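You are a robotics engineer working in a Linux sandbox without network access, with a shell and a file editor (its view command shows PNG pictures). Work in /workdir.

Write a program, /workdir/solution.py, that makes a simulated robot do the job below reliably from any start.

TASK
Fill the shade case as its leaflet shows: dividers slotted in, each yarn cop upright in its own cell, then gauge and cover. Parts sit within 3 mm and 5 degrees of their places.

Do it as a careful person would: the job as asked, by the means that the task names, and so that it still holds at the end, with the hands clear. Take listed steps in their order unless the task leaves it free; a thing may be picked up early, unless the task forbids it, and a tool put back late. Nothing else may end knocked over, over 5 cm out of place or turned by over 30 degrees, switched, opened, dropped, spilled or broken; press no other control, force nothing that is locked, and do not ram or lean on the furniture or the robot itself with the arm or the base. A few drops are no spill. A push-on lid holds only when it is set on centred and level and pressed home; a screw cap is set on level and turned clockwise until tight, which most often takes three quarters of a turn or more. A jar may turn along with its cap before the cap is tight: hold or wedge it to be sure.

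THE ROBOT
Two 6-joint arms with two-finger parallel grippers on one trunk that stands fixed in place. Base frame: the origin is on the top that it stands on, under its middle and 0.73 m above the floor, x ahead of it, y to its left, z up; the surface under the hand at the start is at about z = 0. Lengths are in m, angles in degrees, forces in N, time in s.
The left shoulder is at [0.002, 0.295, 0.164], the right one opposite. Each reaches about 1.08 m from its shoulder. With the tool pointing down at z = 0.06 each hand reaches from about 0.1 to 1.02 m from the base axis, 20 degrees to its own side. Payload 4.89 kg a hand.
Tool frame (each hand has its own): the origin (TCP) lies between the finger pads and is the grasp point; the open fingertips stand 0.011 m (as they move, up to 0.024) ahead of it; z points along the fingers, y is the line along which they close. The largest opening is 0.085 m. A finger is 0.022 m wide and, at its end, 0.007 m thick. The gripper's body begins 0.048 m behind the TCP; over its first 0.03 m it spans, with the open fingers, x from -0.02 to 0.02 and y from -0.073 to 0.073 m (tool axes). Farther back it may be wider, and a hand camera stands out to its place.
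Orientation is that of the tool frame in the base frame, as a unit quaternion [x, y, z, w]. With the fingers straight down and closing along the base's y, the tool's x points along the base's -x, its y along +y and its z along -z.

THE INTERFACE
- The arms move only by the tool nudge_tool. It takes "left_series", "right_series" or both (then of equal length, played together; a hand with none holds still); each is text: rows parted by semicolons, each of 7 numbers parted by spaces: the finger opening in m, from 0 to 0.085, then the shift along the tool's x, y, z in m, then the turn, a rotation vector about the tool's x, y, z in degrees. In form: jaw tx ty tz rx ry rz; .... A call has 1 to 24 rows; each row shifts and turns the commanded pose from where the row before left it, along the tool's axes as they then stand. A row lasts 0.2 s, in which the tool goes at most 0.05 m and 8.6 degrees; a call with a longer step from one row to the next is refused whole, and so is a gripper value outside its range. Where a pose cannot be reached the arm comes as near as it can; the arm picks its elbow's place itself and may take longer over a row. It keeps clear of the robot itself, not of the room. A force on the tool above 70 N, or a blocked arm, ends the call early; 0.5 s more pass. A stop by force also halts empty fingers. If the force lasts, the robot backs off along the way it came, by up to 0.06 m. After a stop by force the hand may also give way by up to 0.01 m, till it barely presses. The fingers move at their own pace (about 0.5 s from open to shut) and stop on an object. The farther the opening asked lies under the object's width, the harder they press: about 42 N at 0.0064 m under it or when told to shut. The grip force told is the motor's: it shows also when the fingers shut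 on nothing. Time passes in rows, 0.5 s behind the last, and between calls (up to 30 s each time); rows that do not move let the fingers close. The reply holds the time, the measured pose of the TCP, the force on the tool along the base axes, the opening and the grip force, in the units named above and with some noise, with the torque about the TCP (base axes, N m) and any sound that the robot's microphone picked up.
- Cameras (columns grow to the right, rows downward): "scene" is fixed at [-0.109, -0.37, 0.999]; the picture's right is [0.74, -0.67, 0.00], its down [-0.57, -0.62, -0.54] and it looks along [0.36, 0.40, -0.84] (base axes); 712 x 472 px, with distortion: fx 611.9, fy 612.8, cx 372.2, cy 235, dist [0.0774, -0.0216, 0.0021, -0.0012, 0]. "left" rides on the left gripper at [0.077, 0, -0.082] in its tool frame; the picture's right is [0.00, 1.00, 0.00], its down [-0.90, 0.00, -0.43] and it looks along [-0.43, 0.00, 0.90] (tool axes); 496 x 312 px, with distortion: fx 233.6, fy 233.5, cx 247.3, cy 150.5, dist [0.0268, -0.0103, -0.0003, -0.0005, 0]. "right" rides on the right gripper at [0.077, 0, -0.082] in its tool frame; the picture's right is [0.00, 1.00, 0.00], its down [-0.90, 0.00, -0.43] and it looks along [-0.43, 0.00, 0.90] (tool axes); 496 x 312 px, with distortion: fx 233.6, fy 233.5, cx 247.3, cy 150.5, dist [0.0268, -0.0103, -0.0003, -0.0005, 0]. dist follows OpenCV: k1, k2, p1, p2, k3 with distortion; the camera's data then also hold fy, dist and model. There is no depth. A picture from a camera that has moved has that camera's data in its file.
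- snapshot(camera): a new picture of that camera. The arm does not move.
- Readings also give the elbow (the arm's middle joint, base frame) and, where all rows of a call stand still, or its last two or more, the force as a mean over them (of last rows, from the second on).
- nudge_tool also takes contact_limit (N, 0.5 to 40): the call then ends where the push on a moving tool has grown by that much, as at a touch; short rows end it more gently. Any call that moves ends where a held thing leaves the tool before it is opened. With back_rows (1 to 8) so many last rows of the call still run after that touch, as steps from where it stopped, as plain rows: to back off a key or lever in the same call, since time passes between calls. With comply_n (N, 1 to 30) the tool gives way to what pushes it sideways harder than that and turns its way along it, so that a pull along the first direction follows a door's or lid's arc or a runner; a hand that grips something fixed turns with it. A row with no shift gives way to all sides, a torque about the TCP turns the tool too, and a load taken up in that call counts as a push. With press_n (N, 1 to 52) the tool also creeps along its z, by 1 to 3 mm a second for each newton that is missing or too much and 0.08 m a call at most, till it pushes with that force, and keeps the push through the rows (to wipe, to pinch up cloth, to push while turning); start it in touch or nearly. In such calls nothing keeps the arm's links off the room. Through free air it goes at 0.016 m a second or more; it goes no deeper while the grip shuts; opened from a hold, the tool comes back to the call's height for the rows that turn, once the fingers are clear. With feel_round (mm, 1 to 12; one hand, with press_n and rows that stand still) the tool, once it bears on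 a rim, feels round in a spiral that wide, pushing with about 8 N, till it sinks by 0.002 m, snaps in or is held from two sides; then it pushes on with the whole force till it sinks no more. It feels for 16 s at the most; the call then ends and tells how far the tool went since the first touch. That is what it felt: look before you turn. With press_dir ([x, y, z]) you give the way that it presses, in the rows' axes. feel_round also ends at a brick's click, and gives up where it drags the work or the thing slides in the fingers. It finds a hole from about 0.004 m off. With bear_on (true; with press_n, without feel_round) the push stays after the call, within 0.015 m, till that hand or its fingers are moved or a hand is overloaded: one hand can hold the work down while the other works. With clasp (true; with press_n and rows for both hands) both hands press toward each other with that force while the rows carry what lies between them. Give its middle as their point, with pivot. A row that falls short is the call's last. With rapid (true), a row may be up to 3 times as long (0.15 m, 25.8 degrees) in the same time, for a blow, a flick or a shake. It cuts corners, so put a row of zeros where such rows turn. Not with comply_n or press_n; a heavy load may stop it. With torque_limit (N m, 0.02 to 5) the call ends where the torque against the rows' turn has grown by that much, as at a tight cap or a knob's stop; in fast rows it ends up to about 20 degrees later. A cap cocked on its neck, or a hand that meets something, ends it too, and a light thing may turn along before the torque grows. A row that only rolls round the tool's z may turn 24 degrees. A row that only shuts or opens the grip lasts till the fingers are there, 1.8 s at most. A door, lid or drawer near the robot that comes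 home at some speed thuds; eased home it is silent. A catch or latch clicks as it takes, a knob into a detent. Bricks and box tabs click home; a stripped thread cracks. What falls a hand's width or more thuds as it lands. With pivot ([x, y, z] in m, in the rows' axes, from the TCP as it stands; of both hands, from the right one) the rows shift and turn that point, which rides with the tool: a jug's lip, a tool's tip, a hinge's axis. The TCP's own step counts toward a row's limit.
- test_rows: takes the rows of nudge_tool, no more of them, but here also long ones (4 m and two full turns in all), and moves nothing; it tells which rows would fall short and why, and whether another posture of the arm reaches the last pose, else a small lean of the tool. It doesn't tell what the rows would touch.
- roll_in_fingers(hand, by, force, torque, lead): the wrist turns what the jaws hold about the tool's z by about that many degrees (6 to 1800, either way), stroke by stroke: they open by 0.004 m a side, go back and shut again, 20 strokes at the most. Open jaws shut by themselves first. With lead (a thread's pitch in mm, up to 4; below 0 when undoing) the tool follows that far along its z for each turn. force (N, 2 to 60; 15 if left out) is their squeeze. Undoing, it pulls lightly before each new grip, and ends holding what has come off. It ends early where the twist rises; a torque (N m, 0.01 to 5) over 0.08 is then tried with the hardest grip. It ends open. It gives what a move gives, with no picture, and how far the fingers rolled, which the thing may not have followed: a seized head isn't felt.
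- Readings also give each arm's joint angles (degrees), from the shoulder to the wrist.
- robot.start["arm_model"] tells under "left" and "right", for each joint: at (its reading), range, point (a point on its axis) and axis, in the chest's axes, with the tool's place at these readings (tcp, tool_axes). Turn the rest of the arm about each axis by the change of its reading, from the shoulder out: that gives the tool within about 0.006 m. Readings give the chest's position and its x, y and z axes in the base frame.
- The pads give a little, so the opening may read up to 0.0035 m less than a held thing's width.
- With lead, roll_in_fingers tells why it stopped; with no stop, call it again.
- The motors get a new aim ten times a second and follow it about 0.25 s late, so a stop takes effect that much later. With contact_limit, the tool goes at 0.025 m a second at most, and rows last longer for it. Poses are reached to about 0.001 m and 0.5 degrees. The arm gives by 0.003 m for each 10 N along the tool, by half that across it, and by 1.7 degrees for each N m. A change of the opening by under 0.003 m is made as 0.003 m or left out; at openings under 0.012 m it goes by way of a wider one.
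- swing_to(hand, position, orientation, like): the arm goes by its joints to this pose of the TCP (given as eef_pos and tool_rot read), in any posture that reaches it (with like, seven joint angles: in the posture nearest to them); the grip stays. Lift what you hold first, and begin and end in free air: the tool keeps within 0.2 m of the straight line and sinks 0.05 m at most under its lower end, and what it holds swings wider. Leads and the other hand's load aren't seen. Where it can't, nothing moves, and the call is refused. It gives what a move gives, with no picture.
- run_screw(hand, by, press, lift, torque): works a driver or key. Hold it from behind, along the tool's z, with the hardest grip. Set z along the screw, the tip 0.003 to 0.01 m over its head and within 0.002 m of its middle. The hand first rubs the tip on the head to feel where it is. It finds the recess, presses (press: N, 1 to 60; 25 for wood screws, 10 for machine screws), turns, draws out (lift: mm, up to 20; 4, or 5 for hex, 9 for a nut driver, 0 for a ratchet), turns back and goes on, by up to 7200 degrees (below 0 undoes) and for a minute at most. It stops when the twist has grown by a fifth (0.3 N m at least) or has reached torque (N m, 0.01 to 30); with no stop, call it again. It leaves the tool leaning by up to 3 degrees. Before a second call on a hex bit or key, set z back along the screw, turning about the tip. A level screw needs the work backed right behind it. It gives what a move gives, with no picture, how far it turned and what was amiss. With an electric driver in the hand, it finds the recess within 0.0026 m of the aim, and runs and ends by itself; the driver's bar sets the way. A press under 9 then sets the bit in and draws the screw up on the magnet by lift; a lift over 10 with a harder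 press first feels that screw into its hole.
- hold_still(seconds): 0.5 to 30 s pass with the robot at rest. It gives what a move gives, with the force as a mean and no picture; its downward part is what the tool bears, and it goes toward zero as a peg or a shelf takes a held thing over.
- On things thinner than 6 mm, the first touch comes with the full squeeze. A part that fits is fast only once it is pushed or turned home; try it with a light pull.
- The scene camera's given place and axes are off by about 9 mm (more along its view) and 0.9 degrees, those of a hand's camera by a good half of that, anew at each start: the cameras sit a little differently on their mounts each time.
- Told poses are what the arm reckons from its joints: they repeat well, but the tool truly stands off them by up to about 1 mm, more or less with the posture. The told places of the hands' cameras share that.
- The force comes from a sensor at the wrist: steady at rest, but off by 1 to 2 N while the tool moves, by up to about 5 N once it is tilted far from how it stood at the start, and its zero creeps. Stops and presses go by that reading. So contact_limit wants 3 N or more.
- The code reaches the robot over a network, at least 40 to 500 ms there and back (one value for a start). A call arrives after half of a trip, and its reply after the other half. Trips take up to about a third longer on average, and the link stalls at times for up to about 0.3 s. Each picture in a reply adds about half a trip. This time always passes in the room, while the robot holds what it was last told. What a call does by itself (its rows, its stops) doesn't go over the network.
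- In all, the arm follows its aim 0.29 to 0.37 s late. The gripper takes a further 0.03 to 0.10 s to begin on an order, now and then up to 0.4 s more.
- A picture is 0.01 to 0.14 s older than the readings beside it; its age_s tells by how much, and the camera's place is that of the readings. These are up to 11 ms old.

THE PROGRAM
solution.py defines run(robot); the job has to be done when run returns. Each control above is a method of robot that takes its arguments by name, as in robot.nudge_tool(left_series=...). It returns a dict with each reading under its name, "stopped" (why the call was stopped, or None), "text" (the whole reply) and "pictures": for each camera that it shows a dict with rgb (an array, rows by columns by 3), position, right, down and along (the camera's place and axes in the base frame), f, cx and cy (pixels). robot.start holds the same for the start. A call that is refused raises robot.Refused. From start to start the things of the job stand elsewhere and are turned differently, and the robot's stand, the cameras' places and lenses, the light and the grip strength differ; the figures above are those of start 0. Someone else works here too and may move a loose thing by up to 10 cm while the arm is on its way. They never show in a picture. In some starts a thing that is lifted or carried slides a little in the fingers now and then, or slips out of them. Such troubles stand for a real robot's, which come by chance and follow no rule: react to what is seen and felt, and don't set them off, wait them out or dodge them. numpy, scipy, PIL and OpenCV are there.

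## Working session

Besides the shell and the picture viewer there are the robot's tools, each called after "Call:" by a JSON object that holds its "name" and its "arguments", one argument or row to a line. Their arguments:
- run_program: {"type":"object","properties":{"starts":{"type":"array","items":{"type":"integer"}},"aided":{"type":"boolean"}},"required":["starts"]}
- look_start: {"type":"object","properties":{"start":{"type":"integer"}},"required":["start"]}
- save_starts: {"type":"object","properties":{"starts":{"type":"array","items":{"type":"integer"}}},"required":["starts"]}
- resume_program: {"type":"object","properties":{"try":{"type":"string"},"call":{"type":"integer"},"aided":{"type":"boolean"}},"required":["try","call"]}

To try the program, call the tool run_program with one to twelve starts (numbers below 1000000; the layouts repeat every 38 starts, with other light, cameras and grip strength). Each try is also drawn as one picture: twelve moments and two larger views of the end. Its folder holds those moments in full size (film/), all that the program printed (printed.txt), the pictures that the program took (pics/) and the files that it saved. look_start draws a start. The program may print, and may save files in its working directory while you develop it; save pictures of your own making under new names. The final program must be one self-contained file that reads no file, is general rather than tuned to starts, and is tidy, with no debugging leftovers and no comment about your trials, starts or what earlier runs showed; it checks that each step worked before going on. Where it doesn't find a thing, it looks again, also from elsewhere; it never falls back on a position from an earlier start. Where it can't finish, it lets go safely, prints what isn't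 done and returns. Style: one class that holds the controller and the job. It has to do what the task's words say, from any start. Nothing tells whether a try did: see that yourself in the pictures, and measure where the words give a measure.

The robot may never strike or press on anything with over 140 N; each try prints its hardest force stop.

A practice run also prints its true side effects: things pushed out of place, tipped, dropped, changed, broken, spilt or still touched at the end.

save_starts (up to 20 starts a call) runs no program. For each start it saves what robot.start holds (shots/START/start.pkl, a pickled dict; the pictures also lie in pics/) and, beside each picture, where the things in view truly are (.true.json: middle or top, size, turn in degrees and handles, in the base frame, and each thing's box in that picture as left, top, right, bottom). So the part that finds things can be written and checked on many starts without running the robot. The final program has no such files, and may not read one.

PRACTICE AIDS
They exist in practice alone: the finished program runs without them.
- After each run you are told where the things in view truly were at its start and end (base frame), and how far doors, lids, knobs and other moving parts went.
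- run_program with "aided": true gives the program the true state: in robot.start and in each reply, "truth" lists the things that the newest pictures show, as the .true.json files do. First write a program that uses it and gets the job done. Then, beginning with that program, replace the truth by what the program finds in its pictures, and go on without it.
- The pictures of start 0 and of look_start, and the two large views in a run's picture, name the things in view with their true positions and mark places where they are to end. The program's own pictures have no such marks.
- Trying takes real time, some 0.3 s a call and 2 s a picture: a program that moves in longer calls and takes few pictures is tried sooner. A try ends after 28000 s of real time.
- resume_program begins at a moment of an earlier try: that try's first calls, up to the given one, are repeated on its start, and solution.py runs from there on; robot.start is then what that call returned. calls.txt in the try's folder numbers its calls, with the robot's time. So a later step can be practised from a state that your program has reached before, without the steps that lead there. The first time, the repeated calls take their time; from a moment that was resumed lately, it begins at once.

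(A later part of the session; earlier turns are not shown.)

```bash
cd /workdir && ls -la . src dev runs && wc -l src/*.py && cat src/00_head.py src/10_geom.py
```

```text
.:
total 76
drwxr-xr-x  8 agent agent  4096 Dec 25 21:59 .
drwxr-xr-x 22 root  root   4096 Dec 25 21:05 ..
drwxr-xr-x  3 agent agent  4096 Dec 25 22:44 dev
drwxr-xr-x  2 agent agent  4096 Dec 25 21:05 pics
drwxr-xr-x 28 agent agent  4096 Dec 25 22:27 runs
drwxr-xr-x 40 agent agent  4096 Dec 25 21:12 shots
-rw-r--r--  1 agent agent 42730 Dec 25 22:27 solution.py
drwxr-xr-x  2 agent agent  4096 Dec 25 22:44 src
drwxr-xr-x  3 agent agent  4096 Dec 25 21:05 start0

dev:
total 208
drwxr-xr-x 3 agent agent  4096 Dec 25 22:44 .
drwxr-xr-x 8 agent agent  4096 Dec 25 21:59 ..
-rw-r--r-- 1 agent agent  2398 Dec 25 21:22 ba.py
-rw-r--r-- 1 agent agent  3045 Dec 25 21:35 base.py
-rw-r--r-- 1 agent agent 10597 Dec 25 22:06 cal.pkl
-rw-r--r-- 1 agent agent  1486 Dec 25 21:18 cam.py
-rw-r--r-- 1 agent agent  4853 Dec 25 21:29 casefit.py
-rw-r--r-- 1 agent agent   818 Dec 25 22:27 e_quant.py
-rw-r--r-- 1 agent agent  1512 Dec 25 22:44 fake.py
-rw-r--r-- 1 agent agent 59986 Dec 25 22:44 g.py
-rw-r--r-- 1 agent agent   293 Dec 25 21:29 m0.pkl
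-rw-r--r-- 1 agent agent   539 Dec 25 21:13 mont.py
-rw-r--r-- 1 agent agent   638 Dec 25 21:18 o1.py
-rw-r--r-- 1 agent agent   797 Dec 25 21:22 o2.py
-rw-r--r-- 1 agent agent  1989 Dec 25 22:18 off.py
-rw-r--r-- 1 agent agent  1557 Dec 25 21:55 selfcol.py
-rw-r--r-- 1 agent agent   860 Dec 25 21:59 sv.py
-rw-r--r-- 1 agent agent   576 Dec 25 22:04 t_case.py
-rw-r--r-- 1 agent agent  1674 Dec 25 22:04 t_case2.py
-rw-r--r-- 1 agent agent  2932 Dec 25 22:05 t_case3.py
-rw-r--r-- 1 agent agent   849 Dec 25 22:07 t_case4.py
-rw-r--r-- 1 agent agent  1818 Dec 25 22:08 t_col.py
-rw-r--r-- 1 agent agent  1239 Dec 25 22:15 t_cop.py
-rw-r--r-- 1 agent agent  1035 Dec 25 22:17 t_cop2.py
-rw-r--r-- 1 agent agent   912 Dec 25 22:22 t_cov.py
-rw-r--r-- 1 agent agent   651 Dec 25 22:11 t_ev.py
-rw-r--r-- 1 agent agent   684 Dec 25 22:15 t_ev2.py
-rw-r--r-- 1 agent agent   291 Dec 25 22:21 t_kit.py
-rw-r--r-- 1 agent agent  1035 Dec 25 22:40 t_kit2.py
-rw-r--r-- 1 agent agent   495 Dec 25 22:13 t_leaf.py
-rw-r--r-- 1 agent agent   935 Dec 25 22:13 t_map.py
-rw-r--r-- 1 agent agent  2327 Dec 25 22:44 t_plan.py
-rw-r--r-- 1 agent agent  1066 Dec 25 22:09 t_prof.py
-rw-r--r-- 1 agent agent   680 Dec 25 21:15 tile.py
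drwxr-xr-x 2 agent agent  4096 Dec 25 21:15 v

runs:
total 112
drwxr-xr-x 28 agent agent 4096 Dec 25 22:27 .
drwxr-xr-x  8 agent agent 4096 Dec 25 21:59 ..
drwxr-xr-x  3 agent agent 4096 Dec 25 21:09 002_start1
drwxr-xr-x  4 agent agent 4096 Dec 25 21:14 004_start0
drwxr-xr-x  4 agent agent 4096 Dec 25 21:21 005_start0
drwxr-xr-x  4 agent agent 4096 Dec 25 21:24 006_start0
drwxr-xr-x  4 agent agent 4096 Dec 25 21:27 007_start0
drwxr-xr-x  4 agent agent 4096 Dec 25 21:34 008_start0
drwxr-xr-x  4 agent agent 4096 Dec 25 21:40 009_start0
drwxr-xr-x  4 agent agent 4096 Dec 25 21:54 010_start1
drwxr-xr-x  4 agent agent 4096 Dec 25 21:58 011_start0
drwxr-xr-x  4 agent agent 4096 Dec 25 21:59 011_start13
drwxr-xr-x  4 agent agent 4096 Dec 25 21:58 011_start14
drwxr-xr-x  4 agent agent 4096 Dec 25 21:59 011_start5
drwxr-xr-x  4 agent agent 4096 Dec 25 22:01 012_start12
drwxr-xr-x  4 agent agent 4096 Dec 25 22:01 012_start19
drwxr-xr-x  4 agent agent 4096 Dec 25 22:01 012_start2
drwxr-xr-x  4 agent agent 4096 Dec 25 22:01 012_start20
drwxr-xr-x  4 agent agent 4096 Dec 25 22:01 012_start21
drwxr-xr-x  4 agent agent 4096 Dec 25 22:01 012_start23
drwxr-xr-x  4 agent agent 4096 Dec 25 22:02 012_start28
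drwxr-xr-x  4 agent agent 4096 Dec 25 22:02 012_start29
drwxr-xr-x  4 agent agent 4096 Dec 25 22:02 012_start32
drwxr-xr-x  4 agent agent 4096 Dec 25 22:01 012_start35
drwxr-xr-x  4 agent agent 4096 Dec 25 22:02 012_start36
drwxr-xr-x  4 agent agent 4096 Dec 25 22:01 012_start6
drwxr-xr-x  4 agent agent 4096 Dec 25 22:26 013_start0
drwxr-xr-x  4 agent agent 4096 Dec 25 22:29 014_start0

src:
total 88
drwxr-xr-x 2 agent agent  4096 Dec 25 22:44 .
drwxr-xr-x 8 agent agent  4096 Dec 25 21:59 ..
-rw-r--r-- 1 agent agent  2825 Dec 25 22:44 00_head.py
-rw-r--r-- 1 agent agent  8445 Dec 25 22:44 10_geom.py
-rw-r--r-- 1 agent agent 10860 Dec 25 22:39 20_image.py
-rw-r--r-- 1 agent agent  4425 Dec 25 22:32 30_case.py
-rw-r--r-- 1 agent agent  7212 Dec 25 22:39 35_cops.py
-rw-r--r-- 1 agent agent  4465 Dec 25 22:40 40_kit.py
-rw-r--r-- 1 agent agent  4430 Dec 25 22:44 45_grips.py
-rw-r--r-- 1 agent agent 11479 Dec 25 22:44 50_motion.py
-rw-r--r-- 1 agent agent  5845 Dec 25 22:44 60_plan.py
   45 src/00_head.py
  186 src/10_geom.py
  189 src/20_image.py
   82 src/30_case.py
  122 src/35_cops.py
   79 src/40_kit.py
   80 src/45_grips.py
  202 src/50_motion.py
   84 src/60_plan.py
 1069 total
"""Fills the shade case: long dividers, short dividers, twelve yarn cops, gauge, cover."""
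from types import SimpleNamespace as Record

import cv2
import numpy as np
from scipy.spatial.transform import Rotation

X, Y, Z = np.eye(3)
DOWN = np.diag([-1.0, 1.0, -1.0])
HANDS = ("right", "left")

# The arm. The left one is the mirror image of the right one.
ARM_BASE = np.array([0.06, -0.42, 0.164])
UPPER_ARM, FOREARM, ARM_OFFSET, WRIST_LINK, HAND_LENGTH = 0.425, 0.392, 0.134, 0.1, 0.242
JOINT_LOW = np.radians([-165, -90, 12, -60, 25, -170])
JOINT_HIGH = np.radians([165, 105, 158, 265, 155, 170])
RESTS = np.radians([(pan, *bent, 90, 0) for pan in (0, -25, 30, 60) for bent in ((-35, 115, 80), (-40, 100, 105))])
CAMERA_AT = np.array([0.077, 0.0, -0.0815])
OPEN = 0.085
POST = np.array([[0, 0, 0.02, 0.055], [0, 0, 0.07, 0.055], [0.03, 0, 0.12, 0.035]]
                + [[-0.02 - 0.16 * k, 0, 0.1 + 0.7 * k, 0.03] for k in np.linspace(0, 1, 20)])

# Heights over the table, and the parts' sizes along their own axes (z is up as they are to stand).
MAT, CASE_FLOOR, RIM, CLEAR = 0.009, 0.0178, 0.0488, 0.105
SIZE = {"long": (0.201, 0.004, 0.03), "short": (0.151, 0.004, 0.03), "gauge": (0.07, 0.005, 0.046),
        "cop": (0.036, 0.036, 0.069), "cover": (0.222, 0.188, 0.106)}

# The bench in the case's frame (the middle of the cells, on the table): middle, lean about y, size.
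FIXTURES = [((0, 0, -0.5), 0, (3, 3, 1)),                      # table
            ((0.12, 0, 0), 0, (0.58, 0.86, 2 * MAT)),          # mat
            ((0, -1.11, 0), 0, (3, 1, 3)),                     # side wall
            ((0.91, 0, 0), 0, (1, 3, 3)),                      # back wall
            ((0.367, 0, 0.112), 30, (0.16, 0.425, 0.33)),      # leaflet
            ((-0.007, 0, 0), 0, (0.22, 0.27, 2 * CASE_FLOOR)), # the case's plinth, then its walls
            ((0.0773, 0, 0), 0, (0.0085, 0.213, 2 * RIM)), ((-0.0853, 0, 0), 0, (0.0246, 0.213, 2 * RIM)),
            ((-0.008, 0.1023, 0), 0, (0.179, 0.0086, 2 * RIM)), ((-0.008, -0.1023, 0), 0, (0.179, 0.0086, 2 * RIM))]
ROWS, COLUMNS, GAUGE_SLOT = (0.05, 0.0, -0.05), (0.075, 0.025, -0.025, -0.075), -0.0846

# The leaflet's order, row by row from the back left, with each yarn's tones against the mat (see tones).
YARNS = {"red": (-0.76, 0.96, 0.41), "pink": (-0.11, 0.38, -0.08), "orange": (-0.48, 0.49, 1.0),
         "yellow": (-0.37, 0.06, 1.16), "green": (-0.71, -0.63, 0.23), "teal": (-0.53, -1.06, -0.65),
         "blue": (-0.83, -0.3, -0.87), "purple": (-0.5, 0.45, -0.64), "white": (0.16, -0.04, -0.11),
         "grey": (-0.29, -0.05, -0.14), "brown": (-0.79, 0.28, 0.3), "black": (-1.06, -0.02, -0.13)}
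BACKGROUNDS = {"mat": (0, 0, 0), "shade": (-0.4, 0.02, 0.05), "table": (0.12, 0.04, 0.11), "wood": (-0.15, 0.08, 0.3),
               "case": (-0.35, 0.17, 0.1)}


# ---------------------------------------------------------------- geometry

def unit(v):
    return v / np.maximum(np.linalg.norm(v, axis=-1, keepdims=True), 1e-12)


def dot(a, b):
    return (a * b).sum(-1)


def turn(axis, degrees):
    """Rotation matrices about an axis."""
    vector = np.radians(degrees)[..., None] * axis
    return Rotation.from_rotvec(vector.reshape(-1, 3)).as_matrix().reshape(vector.shape[:-1] + (3, 3))


def frame(position=(0, 0, 0), axes=np.eye(3)):
    """4 x 4 poses from positions and rotation matrices."""
    position = np.asarray(position, float)
    pose = np.zeros(np.broadcast_shapes(position.shape[:-1], axes.shape[:-2]) + (4, 4))
    pose[..., :3, :3], pose[..., :3, 3], pose[..., 3, 3] = axes, position, 1.0
    return pose


def nudged(values):
    """The pose made of a shift (m) and a rotation vector (rad)."""
    return frame(values[:3], Rotation.from_rotvec(values[3:]).as_matrix())


def inverse(pose):
    return np.linalg.inv(pose)


def apply(pose, points):
    return points @ np.swapaxes(pose[..., :3, :3], -1, -2) + pose[..., None, :3, 3]


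def difference(a, b):
    """Shift (m) and rotation vector (degrees) from pose a to pose b, in the axes of a."""
    step = inverse(a) @ b
    return step[..., :3, 3], Rotation.from_matrix(step[..., :3, :3]).as_rotvec(degrees=True)


def between(a, b, shares):
    """Poses on the straight way from a to b."""
    shift, rotation = difference(a, b)
    shares = np.asarray(shares, float)
    return a @ frame(shares[:, None] * shift, turn(unit(rotation), shares * np.linalg.norm(rotation)))


def grid(*axes):
    return np.stack(np.meshgrid(*axes, indexing="ij"), -1).reshape(-1, len(axes))


def other_hand(hand):
    return HANDS[hand == "right"]


def mirrored(hand, poses):
    flip = np.diag([1.0, -1.0, 1.0, 1.0])
    return poses if hand == "right" else flip @ poses @ flip


def joints_for(hand, poses):
    """Joint angles for tool poses, elbow up; NaN where a pose is out of range."""
    poses = mirrored(hand, poses)
    across, ahead = poses[..., :3, 0], poses[..., :3, 2]
    wrist = poses[..., :3, 3] - HAND_LENGTH * ahead - ARM_BASE
    with np.errstate(invalid="ignore"):
        pan = np.arctan2(wrist[..., 1], wrist[..., 0]) - np.arcsin(ARM_OFFSET / np.hypot(wrist[..., 0], wrist[..., 1]))
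        out = np.stack([np.cos(pan), np.sin(pan), 0 * pan], -1)
        side = np.cross(Z, out)
        link = unit(np.cross(ahead, side))
        far, high = dot(wrist - WRIST_LINK * link, out), (wrist - WRIST_LINK * link)[..., 2]
        elbow = np.arccos((far ** 2 + high ** 2 - UPPER_ARM ** 2 - FOREARM ** 2) / (2 * UPPER_ARM * FOREARM))
        shoulder = np.arctan2(far, high) - np.arctan2(FOREARM * np.sin(elbow), UPPER_ARM + FOREARM * np.cos(elbow))
        bend = shoulder + elbow + np.arctan2(link[..., 2], dot(link, out))
        roll = np.arctan2(dot(np.cross(across, link), ahead), -dot(link, across))
        joints = np.stack([pan, shoulder, elbow, bend, np.arccos(dot(ahead, side)), roll], -1)
        return np.where(((joints > JOINT_LOW) & (joints < JOINT_HIGH)).all(-1, keepdims=True), joints, np.nan)


def arm_shape(hand, joints):
    """The tool poses for joint angles, and the spheres (x, y, z, radius) that fill the arm's links."""
    pan, shoulder, elbow, bend, swivel, roll = np.moveaxis(joints, -1, 0)[..., None]
    out = np.cos(pan) * X + np.sin(pan) * Y
    side = np.cross(Z, out)
    upper, fore, link = (np.sin(a) * out + np.cos(a) * Z
                         for a in (shoulder, shoulder + elbow, shoulder + elbow - bend + np.pi / 2))
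    ahead = np.cos(swivel) * side + np.sin(swivel) * np.cross(side, link)
    across = -np.cos(roll) * link - np.sin(roll) * np.cross(ahead, link)
    knee = ARM_BASE + UPPER_ARM * upper
    end = knee + FOREARM * fore
    wrist = end + ARM_OFFSET * side + WRIST_LINK * link
    tool = frame(wrist + HAND_LENGTH * ahead, np.stack([across, np.cross(ahead, across), ahead], -1))
    links = [(ARM_BASE - 0.15 * Z + 0 * out, 0.17 * Z, 5, 0.07),
             (ARM_BASE + 0.07 * side, 0.085 * side, 3, 0.064),
             (ARM_BASE + 0.138 * side + 0.05 * upper, 0.33 * upper, 8, 0.057),
             (knee + 0.02 * side, 0.135 * side, 4, 0.064),
             (knee + 0.007 * side + 0.05 * fore, 0.3 * fore, 8, 0.046),
             (end - 0.018 * side, 0.125 * side, 4, 0.045),
             (wrist - 0.122 * link, 0.09 * link, 3, 0.045),
             (wrist - 0.022 * ahead, 0.085 * ahead, 4, 0.045)]
    centres = np.stack([start + share * run for start, run, count, _ in links for share in np.linspace(0, 1, count)], -2)
    radii = np.array([radius for _, _, count, radius in links for _ in range(count)])
    centres = centres if hand == "right" else centres * [1, -1, 1]
    return mirrored(hand, tool), np.concatenate([centres, radii[:, None] + 0 * centres[..., :1]], -1)


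def fingertips(opening):
    """How far the fingertips stand ahead of the TCP."""
    return 0.024 - 0.013 * (opening / OPEN) ** 2.5


def hand_spheres(opening):
    """The spheres that fill the gripper and its camera, in the tool frame."""
    half, tip = opening / 2, fingertips(opening)
    spheres = [(0, 0, -0.145, 0.04), (0, 0, -0.118, 0.04), (0.084, 0, -0.097, 0.024), (0.052, 0, -0.112, 0.014)]
    for s in (1, -1):
        spheres += [(0, s * 0.017, -0.072, 0.025), (-0.04, 0, -0.098 + s * 0.008, 0.023)]
        for x in (-0.006, 0.006):
            spheres += [(x, s * (half + 0.0038), tip - 0.005, 0.0055), (x, s * (half + 0.006), tip - 0.014, 0.007),
                        (x, s * (half + 0.007), tip - 0.024, 0.007), (x, s * (half + 0.007), tip - 0.034, 0.008),
                        (x, s * (half + 0.016), tip - 0.048, 0.013), (x, s * (half / 2 + 0.036), tip / 2 - 0.06, 0.013),
                        (x, s * 0.054, -0.073, 0.014), (x, s * (half / 2 + 0.012), tip / 2 - 0.056, 0.012)]
    return np.array(spheres)


def carried(poses, spheres):
    centres = apply(poses, spheres[:, :3])
    return np.concatenate([centres, spheres[:, 3:] + 0 * centres[..., :1]], -1)


def solid(pose, size, round_=False):
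    """A box, or a cylinder along its z, about the middle given by pose."""
    return Record(pose=pose, half=np.asarray(size) / 2, round_=round_)


def distance_to(solids, points):
    """Signed distance from points to the nearest of the solids."""
    nearest = np.full(points.shape[:-1], 1.0)
    for shape in solids:
        local = np.abs((points - shape.pose[:3, 3]) @ shape.pose[:3, :3])
        if shape.round_:
            local[..., 0], local[..., 1] = np.hypot(local[..., 0], local[..., 1]), 0.0
        excess = local - shape.half
        outside = np.maximum(excess, 0)
        nearest = np.minimum(nearest, np.sqrt(dot(outside, outside)) + np.minimum(excess.max(-1), 0))
    return nearest


def first_hit(solids, starts, lines):
    """How far rays go before they meet the box round one of the solids."""
    nearest = np.full(lines.shape[:-1], np.inf)
    for shape in solids:
        start, line = (starts - shape.pose[:3, 3]) @ shape.pose[:3, :3], lines @ shape.pose[:3, :3] + 1e-12
        enter, leave = (-np.sign(line) * shape.half - start) / line, (np.sign(line) * shape.half - start) / line
        enter, leave = np.maximum(enter.max(-1), 0), leave.min(-1)
        nearest = np.where(enter < leave, np.minimum(nearest, enter), nearest)
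    return nearest


def fixtures(case):
    """The table, the mat, the two walls, the leaflet and the case as solids."""
    return [solid(case @ frame(middle, turn(Y, lean)), size) for middle, lean, size in FIXTURES]


def gap_between(a, b):
    """The smallest gap between two sets of spheres."""
    squares = dot(a[..., :3], a[..., :3])[..., None] + dot(b[..., :3], b[..., :3])[..., None, :] \
        - 2 * a[..., :3] @ np.swapaxes(b[..., :3], -1, -2)
    return (np.sqrt(np.maximum(squares, 0)) - a[..., 3:] - b[..., None, :, 3]).min((-1, -2))


def hull(kind):
    """Points along the edges of a part, as spheres, in its own frame."""
    half = np.array(SIZE[kind]) / 2
    if kind == "cop":
        points = np.concatenate([turn(Z, np.arange(0, 360, 45)) @ (0.018 * X + z * Z) for z in (-0.034, -0.01, 0.015)]
                                + [[0.03 * Z]])
    else:
        points = grid(*[np.linspace(-h, h, int(h / 0.01) + 1) if h > 0.005 else [0.0] for h in half])
        points = points[(np.abs(points) > half - 0.004).sum(1) >= 2]
    return np.c_[points, np.zeros(len(points))]
```

```bash
cd /workdir && cat src/20_image.py src/30_case.py
```

```text
# ---------------------------------------------------------------- pictures

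def project(view, points, pose=None):
    """The pixels at which points appear; far outside the picture for points behind the camera."""
    pose = view.pose if pose is None else pose
    local = (points - pose[:3, 3]) @ pose[:3, :3]
    depth = np.maximum(local[..., 2], 1e-4)
    x, y = local[..., 0] / depth, local[..., 1] / depth
    k1, k2, p1, p2 = view.dist[:4]
    r2 = np.minimum(x * x + y * y, 3.0)
    radial = 1 + k1 * r2 + k2 * r2 * r2
    bent = np.stack([x * radial + 2 * p1 * x * y + p2 * (r2 + 2 * np.minimum(x * x, 3)),
                     y * radial + 2 * p2 * x * y + p1 * (r2 + 2 * np.minimum(y * y, 3))], -1)
    return np.clip(view.centre + view.focal * bent, -2000, 2000)


def sight_lines(view, pixels):
    matrix = np.array([[view.focal[0], 0, view.centre[0]], [0, view.focal[1], view.centre[1]], [0, 0, 1]])
    flat = cv2.undistortPoints(np.asarray(pixels, float).reshape(-1, 1, 2), matrix, view.dist)[:, 0]
    return unit(np.c_[flat, np.ones(len(flat))]) @ view.pose[:3, :3].T


def sample(image, pixels, mode=cv2.INTER_LINEAR):
    flat = pixels.reshape(-1, 2).astype(np.float32)
    padded = np.concatenate([flat, np.zeros((-len(flat) % 256 + 256, 2), np.float32)]).reshape(-1, 256, 2)
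    values = cv2.remap(image, padded, None, mode, borderMode=cv2.BORDER_REPLICATE)
    return values.reshape((-1,) + image.shape[2:])[:len(flat)].reshape(pixels.shape[:-1] + image.shape[2:])


def free_sight(view, case):
    """For each pixel, how far the camera sees before the robot is in the way; zero on the walls and the leaflet."""
    height, width = view.rgb.shape[:2]
    lines = sight_lines(view, grid(np.arange(1.5, height, 4), np.arange(1.5, width, 4))[:, ::-1])
    centres, radii = view.robot[:, :3] - view.pose[:3, 3], view.robot[:, 3] + 0.001
    apart = np.linalg.norm(centres, axis=1) > radii + 0.012
    along = lines @ centres[apart].T
    inside = radii[apart] ** 2 - dot(centres, centres)[apart] + along ** 2
    depth = np.where((inside > 0) & (along > 0), along - 0.7 * np.sqrt(np.abs(inside)), 9.0).min(1)
    if case is not None:
        bench = fixtures(case)
        backdrop = [solid(shape.pose, 2 * shape.half + 0.012) for shape in bench[2:5]]
        depth[first_hit(backdrop, view.pose[:3, 3], lines) < first_hit(bench[:1], view.pose[:3, 3], lines)] = 0
    return cv2.resize(depth.reshape(-1, len(range(1, width, 4))).astype(np.float32), (width, height),
                      interpolation=cv2.INTER_NEAREST)


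def in_sight(view, points, solids=()):
    """Which points the picture shows, with neither the robot nor one of the solids before them."""
    pixels = project(view, points)
    back = view.pose[:3, 3] - points
    seen = ((pixels > 2) & (pixels < np.array(view.rgb.shape[1::-1]) - 3)).all(-1)
    seen &= sample(view.depth, pixels, cv2.INTER_NEAREST) > np.linalg.norm(back, axis=-1)
    if solids:
        lines = unit(back[seen])
        seen[seen] = first_hit(solids, points[seen] + 0.006 * lines, lines) > np.linalg.norm(back[seen], axis=-1)
    return seen


def tones(view, reference):
    """Lightness, red-green and yellow-blue of each pixel against a reference colour, as logarithms."""
    red, green, blue = np.moveaxis(np.log(view.rgb / np.float32(reference) + np.float32(0.08)), -1, 0)
    return np.dstack([(red + green + blue) / 3 - 0.077, red - green, (red + green) / 2 - blue]).astype(np.float32)


def from_above(views, feature, height, area, cell, solids=()):
    """The mean of a feature over the views, as a map of the level plane at that height."""
    xs, ys = np.arange(area[0], area[1], cell), np.arange(area[2], area[3], cell)
    points = grid(xs, ys, [height]).reshape(len(xs), len(ys), 3)
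    total, count = 0.0, 0.0
    for view in views:
        seen = in_sight(view, points, solids)
        total, count = total + seen * sample(feature(view), project(view, points)), count + seen
    return Record(values=(total / np.maximum(count, 1)).astype(np.float32), points=points, cell=cell)


def best_matches(plan, pattern, radius, yaws, count=1, apart=0.0):
    """The best places, as (score, pose), for a pattern of weights that is given as a function of its own x and y."""
    steps = np.arange(-int(radius / plan.cell), int(radius / plan.cell) + 1) * plan.cell
    spots = grid(steps, steps, [0.0])
    best, best_yaw = np.full(plan.values.shape, -np.inf), np.zeros(plan.values.shape)
    for yaw in yaws:
        weights = pattern(*np.abs(spots @ turn(Z, yaw)).T[:2]).reshape(len(steps), -1)
        weights = np.where(weights > 0, weights / weights[weights > 0].sum(), weights / max(-weights[weights < 0].sum(), 1))
        score = cv2.filter2D(plan.values, -1, weights.astype(np.float32), borderType=cv2.BORDER_CONSTANT)
        best_yaw, best = np.where(score > best, yaw, best_yaw), np.maximum(score, best)
    matches = []
    for _ in range(count):
        index = np.unravel_index(best.argmax(), best.shape)
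        matches.append((best[index], frame(plan.points[index], turn(Z, best_yaw[index]))))
        along, across = np.moveaxis(np.abs(apply(inverse(matches[-1][1]), plan.points)), -1, 0)[:2]
        best[(along < apart) & (across < 0.015)] = -np.inf
    return matches


def find_steps(image, pixels, normals, reach):
    """Where the image falls most steeply along each normal: the offset in pixels, and by how much."""
    offsets = np.arange(-reach - 1.5, reach + 1.6, 0.5)
    spots = pixels[:, None] + offsets[:, None] * normals[:, None]
    along = (normals[:, ::-1] * [1, -1])[:, None]
    profile = sum(sample(image, spots + k * along, cv2.INTER_CUBIC) for k in (-1, 0, 1)) / 3
    fall, offsets = profile[:, :-2] - profile[:, 2:], offsets[1:-1]
    peak = (fall[:, 1:-1] >= fall[:, :-2]) & (fall[:, 1:-1] >= fall[:, 2:])
    best = np.argmax(peak * fall[:, 1:-1] * np.exp(-0.5 * (offsets[1:-1] / reach) ** 2), 1)
    rows = np.arange(len(fall))
    before, top, after = fall[rows, best], fall[rows, best + 1], fall[rows, best + 2]
    shift = 0.25 * (before - after) / np.minimum(before - 2 * top + after, -1e-9)
    return offsets[best + 1] + np.clip(shift, -0.5, 0.5), top * peak[rows, best]


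def best_shift(edges, slack):
    """The shift in the picture, up to slack pixels, that puts the most edge points on an edge."""
    steps = np.arange(-slack, slack + 0.1, 1.0 if slack < 9 else 2.0)
    shifts = grid(steps, steps)
    score = -0.05 * dot(shifts, shifts) / max(slack, 1) ** 2 * sum(len(edge[2]) for edge in edges)
    for image, least, pixels, normals in edges:
        fall = sample(image, pixels + shifts[:, None] - 1.5 * normals) - sample(image, pixels + shifts[:, None] + 1.5 * normals)
        score = score + np.tanh(fall / (4 * least)).sum(1)
    return shifts[score.argmax()]


def fit_edges(views, edges, place, spread, rounds):
    """Moves a model until its edges lie on those in the pictures.

    place(values, view) gives the poses of the model and of the camera; edges(view, pose) gives, for each kind of
    edge, an image that falls across it, the least fall that counts, its points on the model and their normals in
    the picture. spread tells how far each value is expected from zero. Each round gives how many pixels the model
    as a whole, and then each point, may be off. Returns the values, and how many edge points were met of how many.
    """
    values = np.zeros(len(spread) + 1)
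    spread = np.r_[spread, 0.5]
    for slack, reach in rounds:
        found, tried = [], 0
        for view in views:
            pose, camera = place(values, view)
            moved = Record(**{**vars(view), "pose": camera})
            kinds = [(image, least, project(moved, apply(pose, points)), normals, points)
                     for image, least, points, normals in edges(moved, pose) if len(points)]
            shift = best_shift([kind[:4] for kind in kinds], slack) if slack and kinds else 0.0
            for image, least, pixels, normals, points in kinds:
                pixels = pixels + shift
                offsets, falls = find_steps(image, pixels, normals, reach)
                good = falls > least
                found.append((view, points[good], (pixels + offsets[:, None] * normals)[good], normals[good]))
                tried += len(points)
        if sum(len(points) for _, points, _, _ in found) < 8:
            return values[:-1], 0, tried

        def misses(trial):
            poses = {id(view): place(trial, view) for view in views}
            return np.concatenate([dot(pixels - project(view, apply(poses[id(view)][0], points), poses[id(view)][1]), normals)
                                   - trial[-1] for view, points, pixels, normals in found])

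        for scale in max(0.35, reach / 5) + np.array([slack / 2, slack / 6, 0, 0]):
            miss = misses(values)
            slopes = np.stack([(misses(values + step) - miss) / 0.01 for step in np.diag(0.01 * spread)], 1)
            weights = 1 / (scale ** 2 + miss ** 2) / 4
            values = values - spread * np.linalg.solve(slopes.T * weights @ slopes + np.eye(len(values)),
                                                       slopes.T @ (weights * miss) + values / spread)
    return values[:-1], (np.abs(misses(values)) < 1.0).sum(), tried


def seen_edges(view, pose, points, tangents, outward, solids):
    """Those of a model's edge points that are in sight, and their normals in the picture, to the side of outward."""
    pixels, ahead, aside = (project(view, apply(pose, points + 1e-4 * step)) for step in (0, tangents, outward))
    normals = unit((ahead - pixels)[:, ::-1] * [1, -1])
    seen = in_sight(view, apply(pose, points), solids)
    return points[seen], (normals * np.sign(dot(aside - pixels, normals))[:, None])[seen]


def outline(view, pose, corners, solids):
    """Points round the outline of a convex model, as far as in sight, and their outward normals in the picture."""
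    pixels = project(view, apply(pose, corners))
    loop = cv2.convexHull(pixels.astype(np.float32), returnPoints=False)[:, 0]
    loop = np.r_[loop, loop[0]]
    runs = np.diff(pixels[loop], axis=0)
    lengths = np.r_[0, np.cumsum(np.linalg.norm(runs, axis=1))]
    marks = (np.arange(56) + 0.5) / 56 * lengths[-1]
    points = np.stack([np.interp(marks, lengths, column) for column in corners[loop].T], 1)
    seen = in_sight(view, apply(pose, points), solids)
    return points[seen], unit(runs[np.searchsorted(lengths, marks) - 1][:, ::-1] * [1, -1])[seen]


def along_lines(lines):
    """Points, tangents and one more direction for lines given as (from, to, count, direction)."""
    rows = [(np.add(a, share * np.subtract(b, a)), unit(np.subtract(b, a)), direction)
            for a, b, count, direction in lines for share in (np.arange(count) + 0.5) / count]
    return [np.array(column, float) for column in zip(*rows)]


# ---------------------------------------------------------------- the case

def case_model():
    """Edges of the empty case with the way to their darker side: its outline, its inner rim, its grooves and slot."""
    back, front, side, inner_x, inner_y, groove = 0.0815, -0.0976, 0.1066, 0.073, 0.098, 0.0023
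    high, low = RIM - 0.0013, RIM - 0.026
    outer = [((back, -0.1, high), (back, 0.1, high), 30, -X), ((front, -0.1, high), (front, 0.1, high), 30, X)]
    inner, upright, slot = [], [], []
    for s in (1, -1):
        outer.append(((-0.09, s * side, high), (0.075, s * side, high), 25, -s * Y))
        inner += [((s * inner_x, c - 0.019, RIM), (s * inner_x, c + 0.019, RIM), 6, -s * X) for c in COLUMNS]
        inner += [((c - 0.019, s * inner_y, RIM), (c + 0.019, s * inner_y, RIM), 6, -s * Y) for c in ROWS]
        for t in (1, -1):
            upright += [((s * inner_x, c + t * groove, RIM - 0.003), (s * inner_x, c + t * groove, low), 4, -t * Y)
                        for c in (-0.05, 0, 0.05)]
            upright += [((c + t * groove, s * inner_y, RIM - 0.003), (c + t * groove, s * inner_y, low), 4, -t * X)
                        for c in (-0.025, 0.025)]
        slot += [((GAUGE_SLOT + s * 0.003, -0.032, RIM), (GAUGE_SLOT + s * 0.003, 0.032, RIM), 12, -s * X),
                 ((GAUGE_SLOT - 0.001, s * 0.0357, RIM), (GAUGE_SLOT + 0.001, s * 0.0357, RIM), 2, -s * Y)]
    return [along_lines(lines) for lines in (outer, inner, upright, slot)]


CASE_EDGES = case_model()


def case_edges(view, pose, solids=(), groups=(0, 1, 2, 3)):
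    """The edges of the case that stand out in this view."""
    found = []
    for group in groups:
        points, tangents, dark = CASE_EDGES[group]
        back = apply(inverse(pose), view.pose[None, :3, 3]) - points
        facing = -np.sign(points) * (1 - np.abs(dark)) * [1, 1, 0] if group == 2 else dark
        shown = dot(back, facing) > (0.4, 0.1, 0.3, -9)[group] * back[:, 2]
        found.append(seen_edges(view, pose, points[shown], tangents[shown], dark[shown], solids))
    return [(view.light, 0.008, *map(np.concatenate, zip(*found)))]


def find_case(view):
    """The rough pose of the case, as the darkest and reddest rectangle of its size, or None."""
    def pattern(x, y):
        beyond = np.maximum(x - 0.089, y - 0.106)
        return 1.0 * ((beyond < 0) & (beyond > -0.025)) - 1.0 * ((beyond > 0) & (beyond < 0.025))

    plan = from_above([view], lambda v: np.clip(2 * v.tones[..., 1] - v.tones[..., 0], 0, 0.8), RIM, (0.05, 0.7, -0.4, 0.45), 0.003)
    score, pose = best_matches(plan, pattern, 0.18, np.arange(-15, 16, 2.5))[0]
    if score < 0.3:
        return None
    rough = pose @ frame((0.008, 0, -RIM))
    values, met, tried = fit_edges([view], case_edges, lambda v, _: (rough @ level_shift(v), view.pose),
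                                   [0.01, 0.01, 0.005, 0.05], ((8, 3), (3, 2), (0, 2)))
    return rough @ level_shift(values * [1, 1, 0, 1]) if met > 0.4 * tried else None


def level_shift(values):
    """The pose made of a shift (m) and a turn about z (rad)."""
    return frame(values[:3], turn(Z, np.degrees(values[3])))


def fit_case_and_mount(views, case):
    """The case's pose and the camera's true place on its hand, from several views of one camera."""
    def place(values, view):
        return case @ level_shift(values), view.told @ nudged(values[4:10])

    spread = [0.01, 0.01, 0.001, 0.02] + [0.005] * 3 + [0.01] * 3
    values, met, tried = fit_edges(views, case_edges, place, spread, ((22, 5), (10, 4), (4, 3), (0, 2), (0, 2), (0, 1.5)))
    return case @ level_shift(values), nudged(values[4:]), met / max(tried, 1)


def prepare(view, case, solids=()):
    """Adds what the finders work on: the robot's own outline, and colours measured against the mat's."""
    view.depth = free_sight(view, case)
    colours = view.rgb[view.depth > 1][::7]
    if case is not None:
        mat = apply(case, grid(np.arange(-0.16, 0.39, 0.01), np.arange(-0.42, 0.43, 0.01), [MAT + 0.002]))
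        mat = mat[in_sight(view, mat, solids)]
        colours = sample(view.rgb, project(view, mat)) if len(mat) > 40 else colours
    brighter = colours[colours.sum(1) >= np.percentile(colours.sum(1), 30)]
    view.reference = np.maximum(np.median(brighter, 0), 20)
    view.tones = tones(view, view.reference)
    view.light = np.float32(0.4 * (view.rgb @ [0.3, 0.59, 0.11] / view.reference.mean()) ** 2.2)
```

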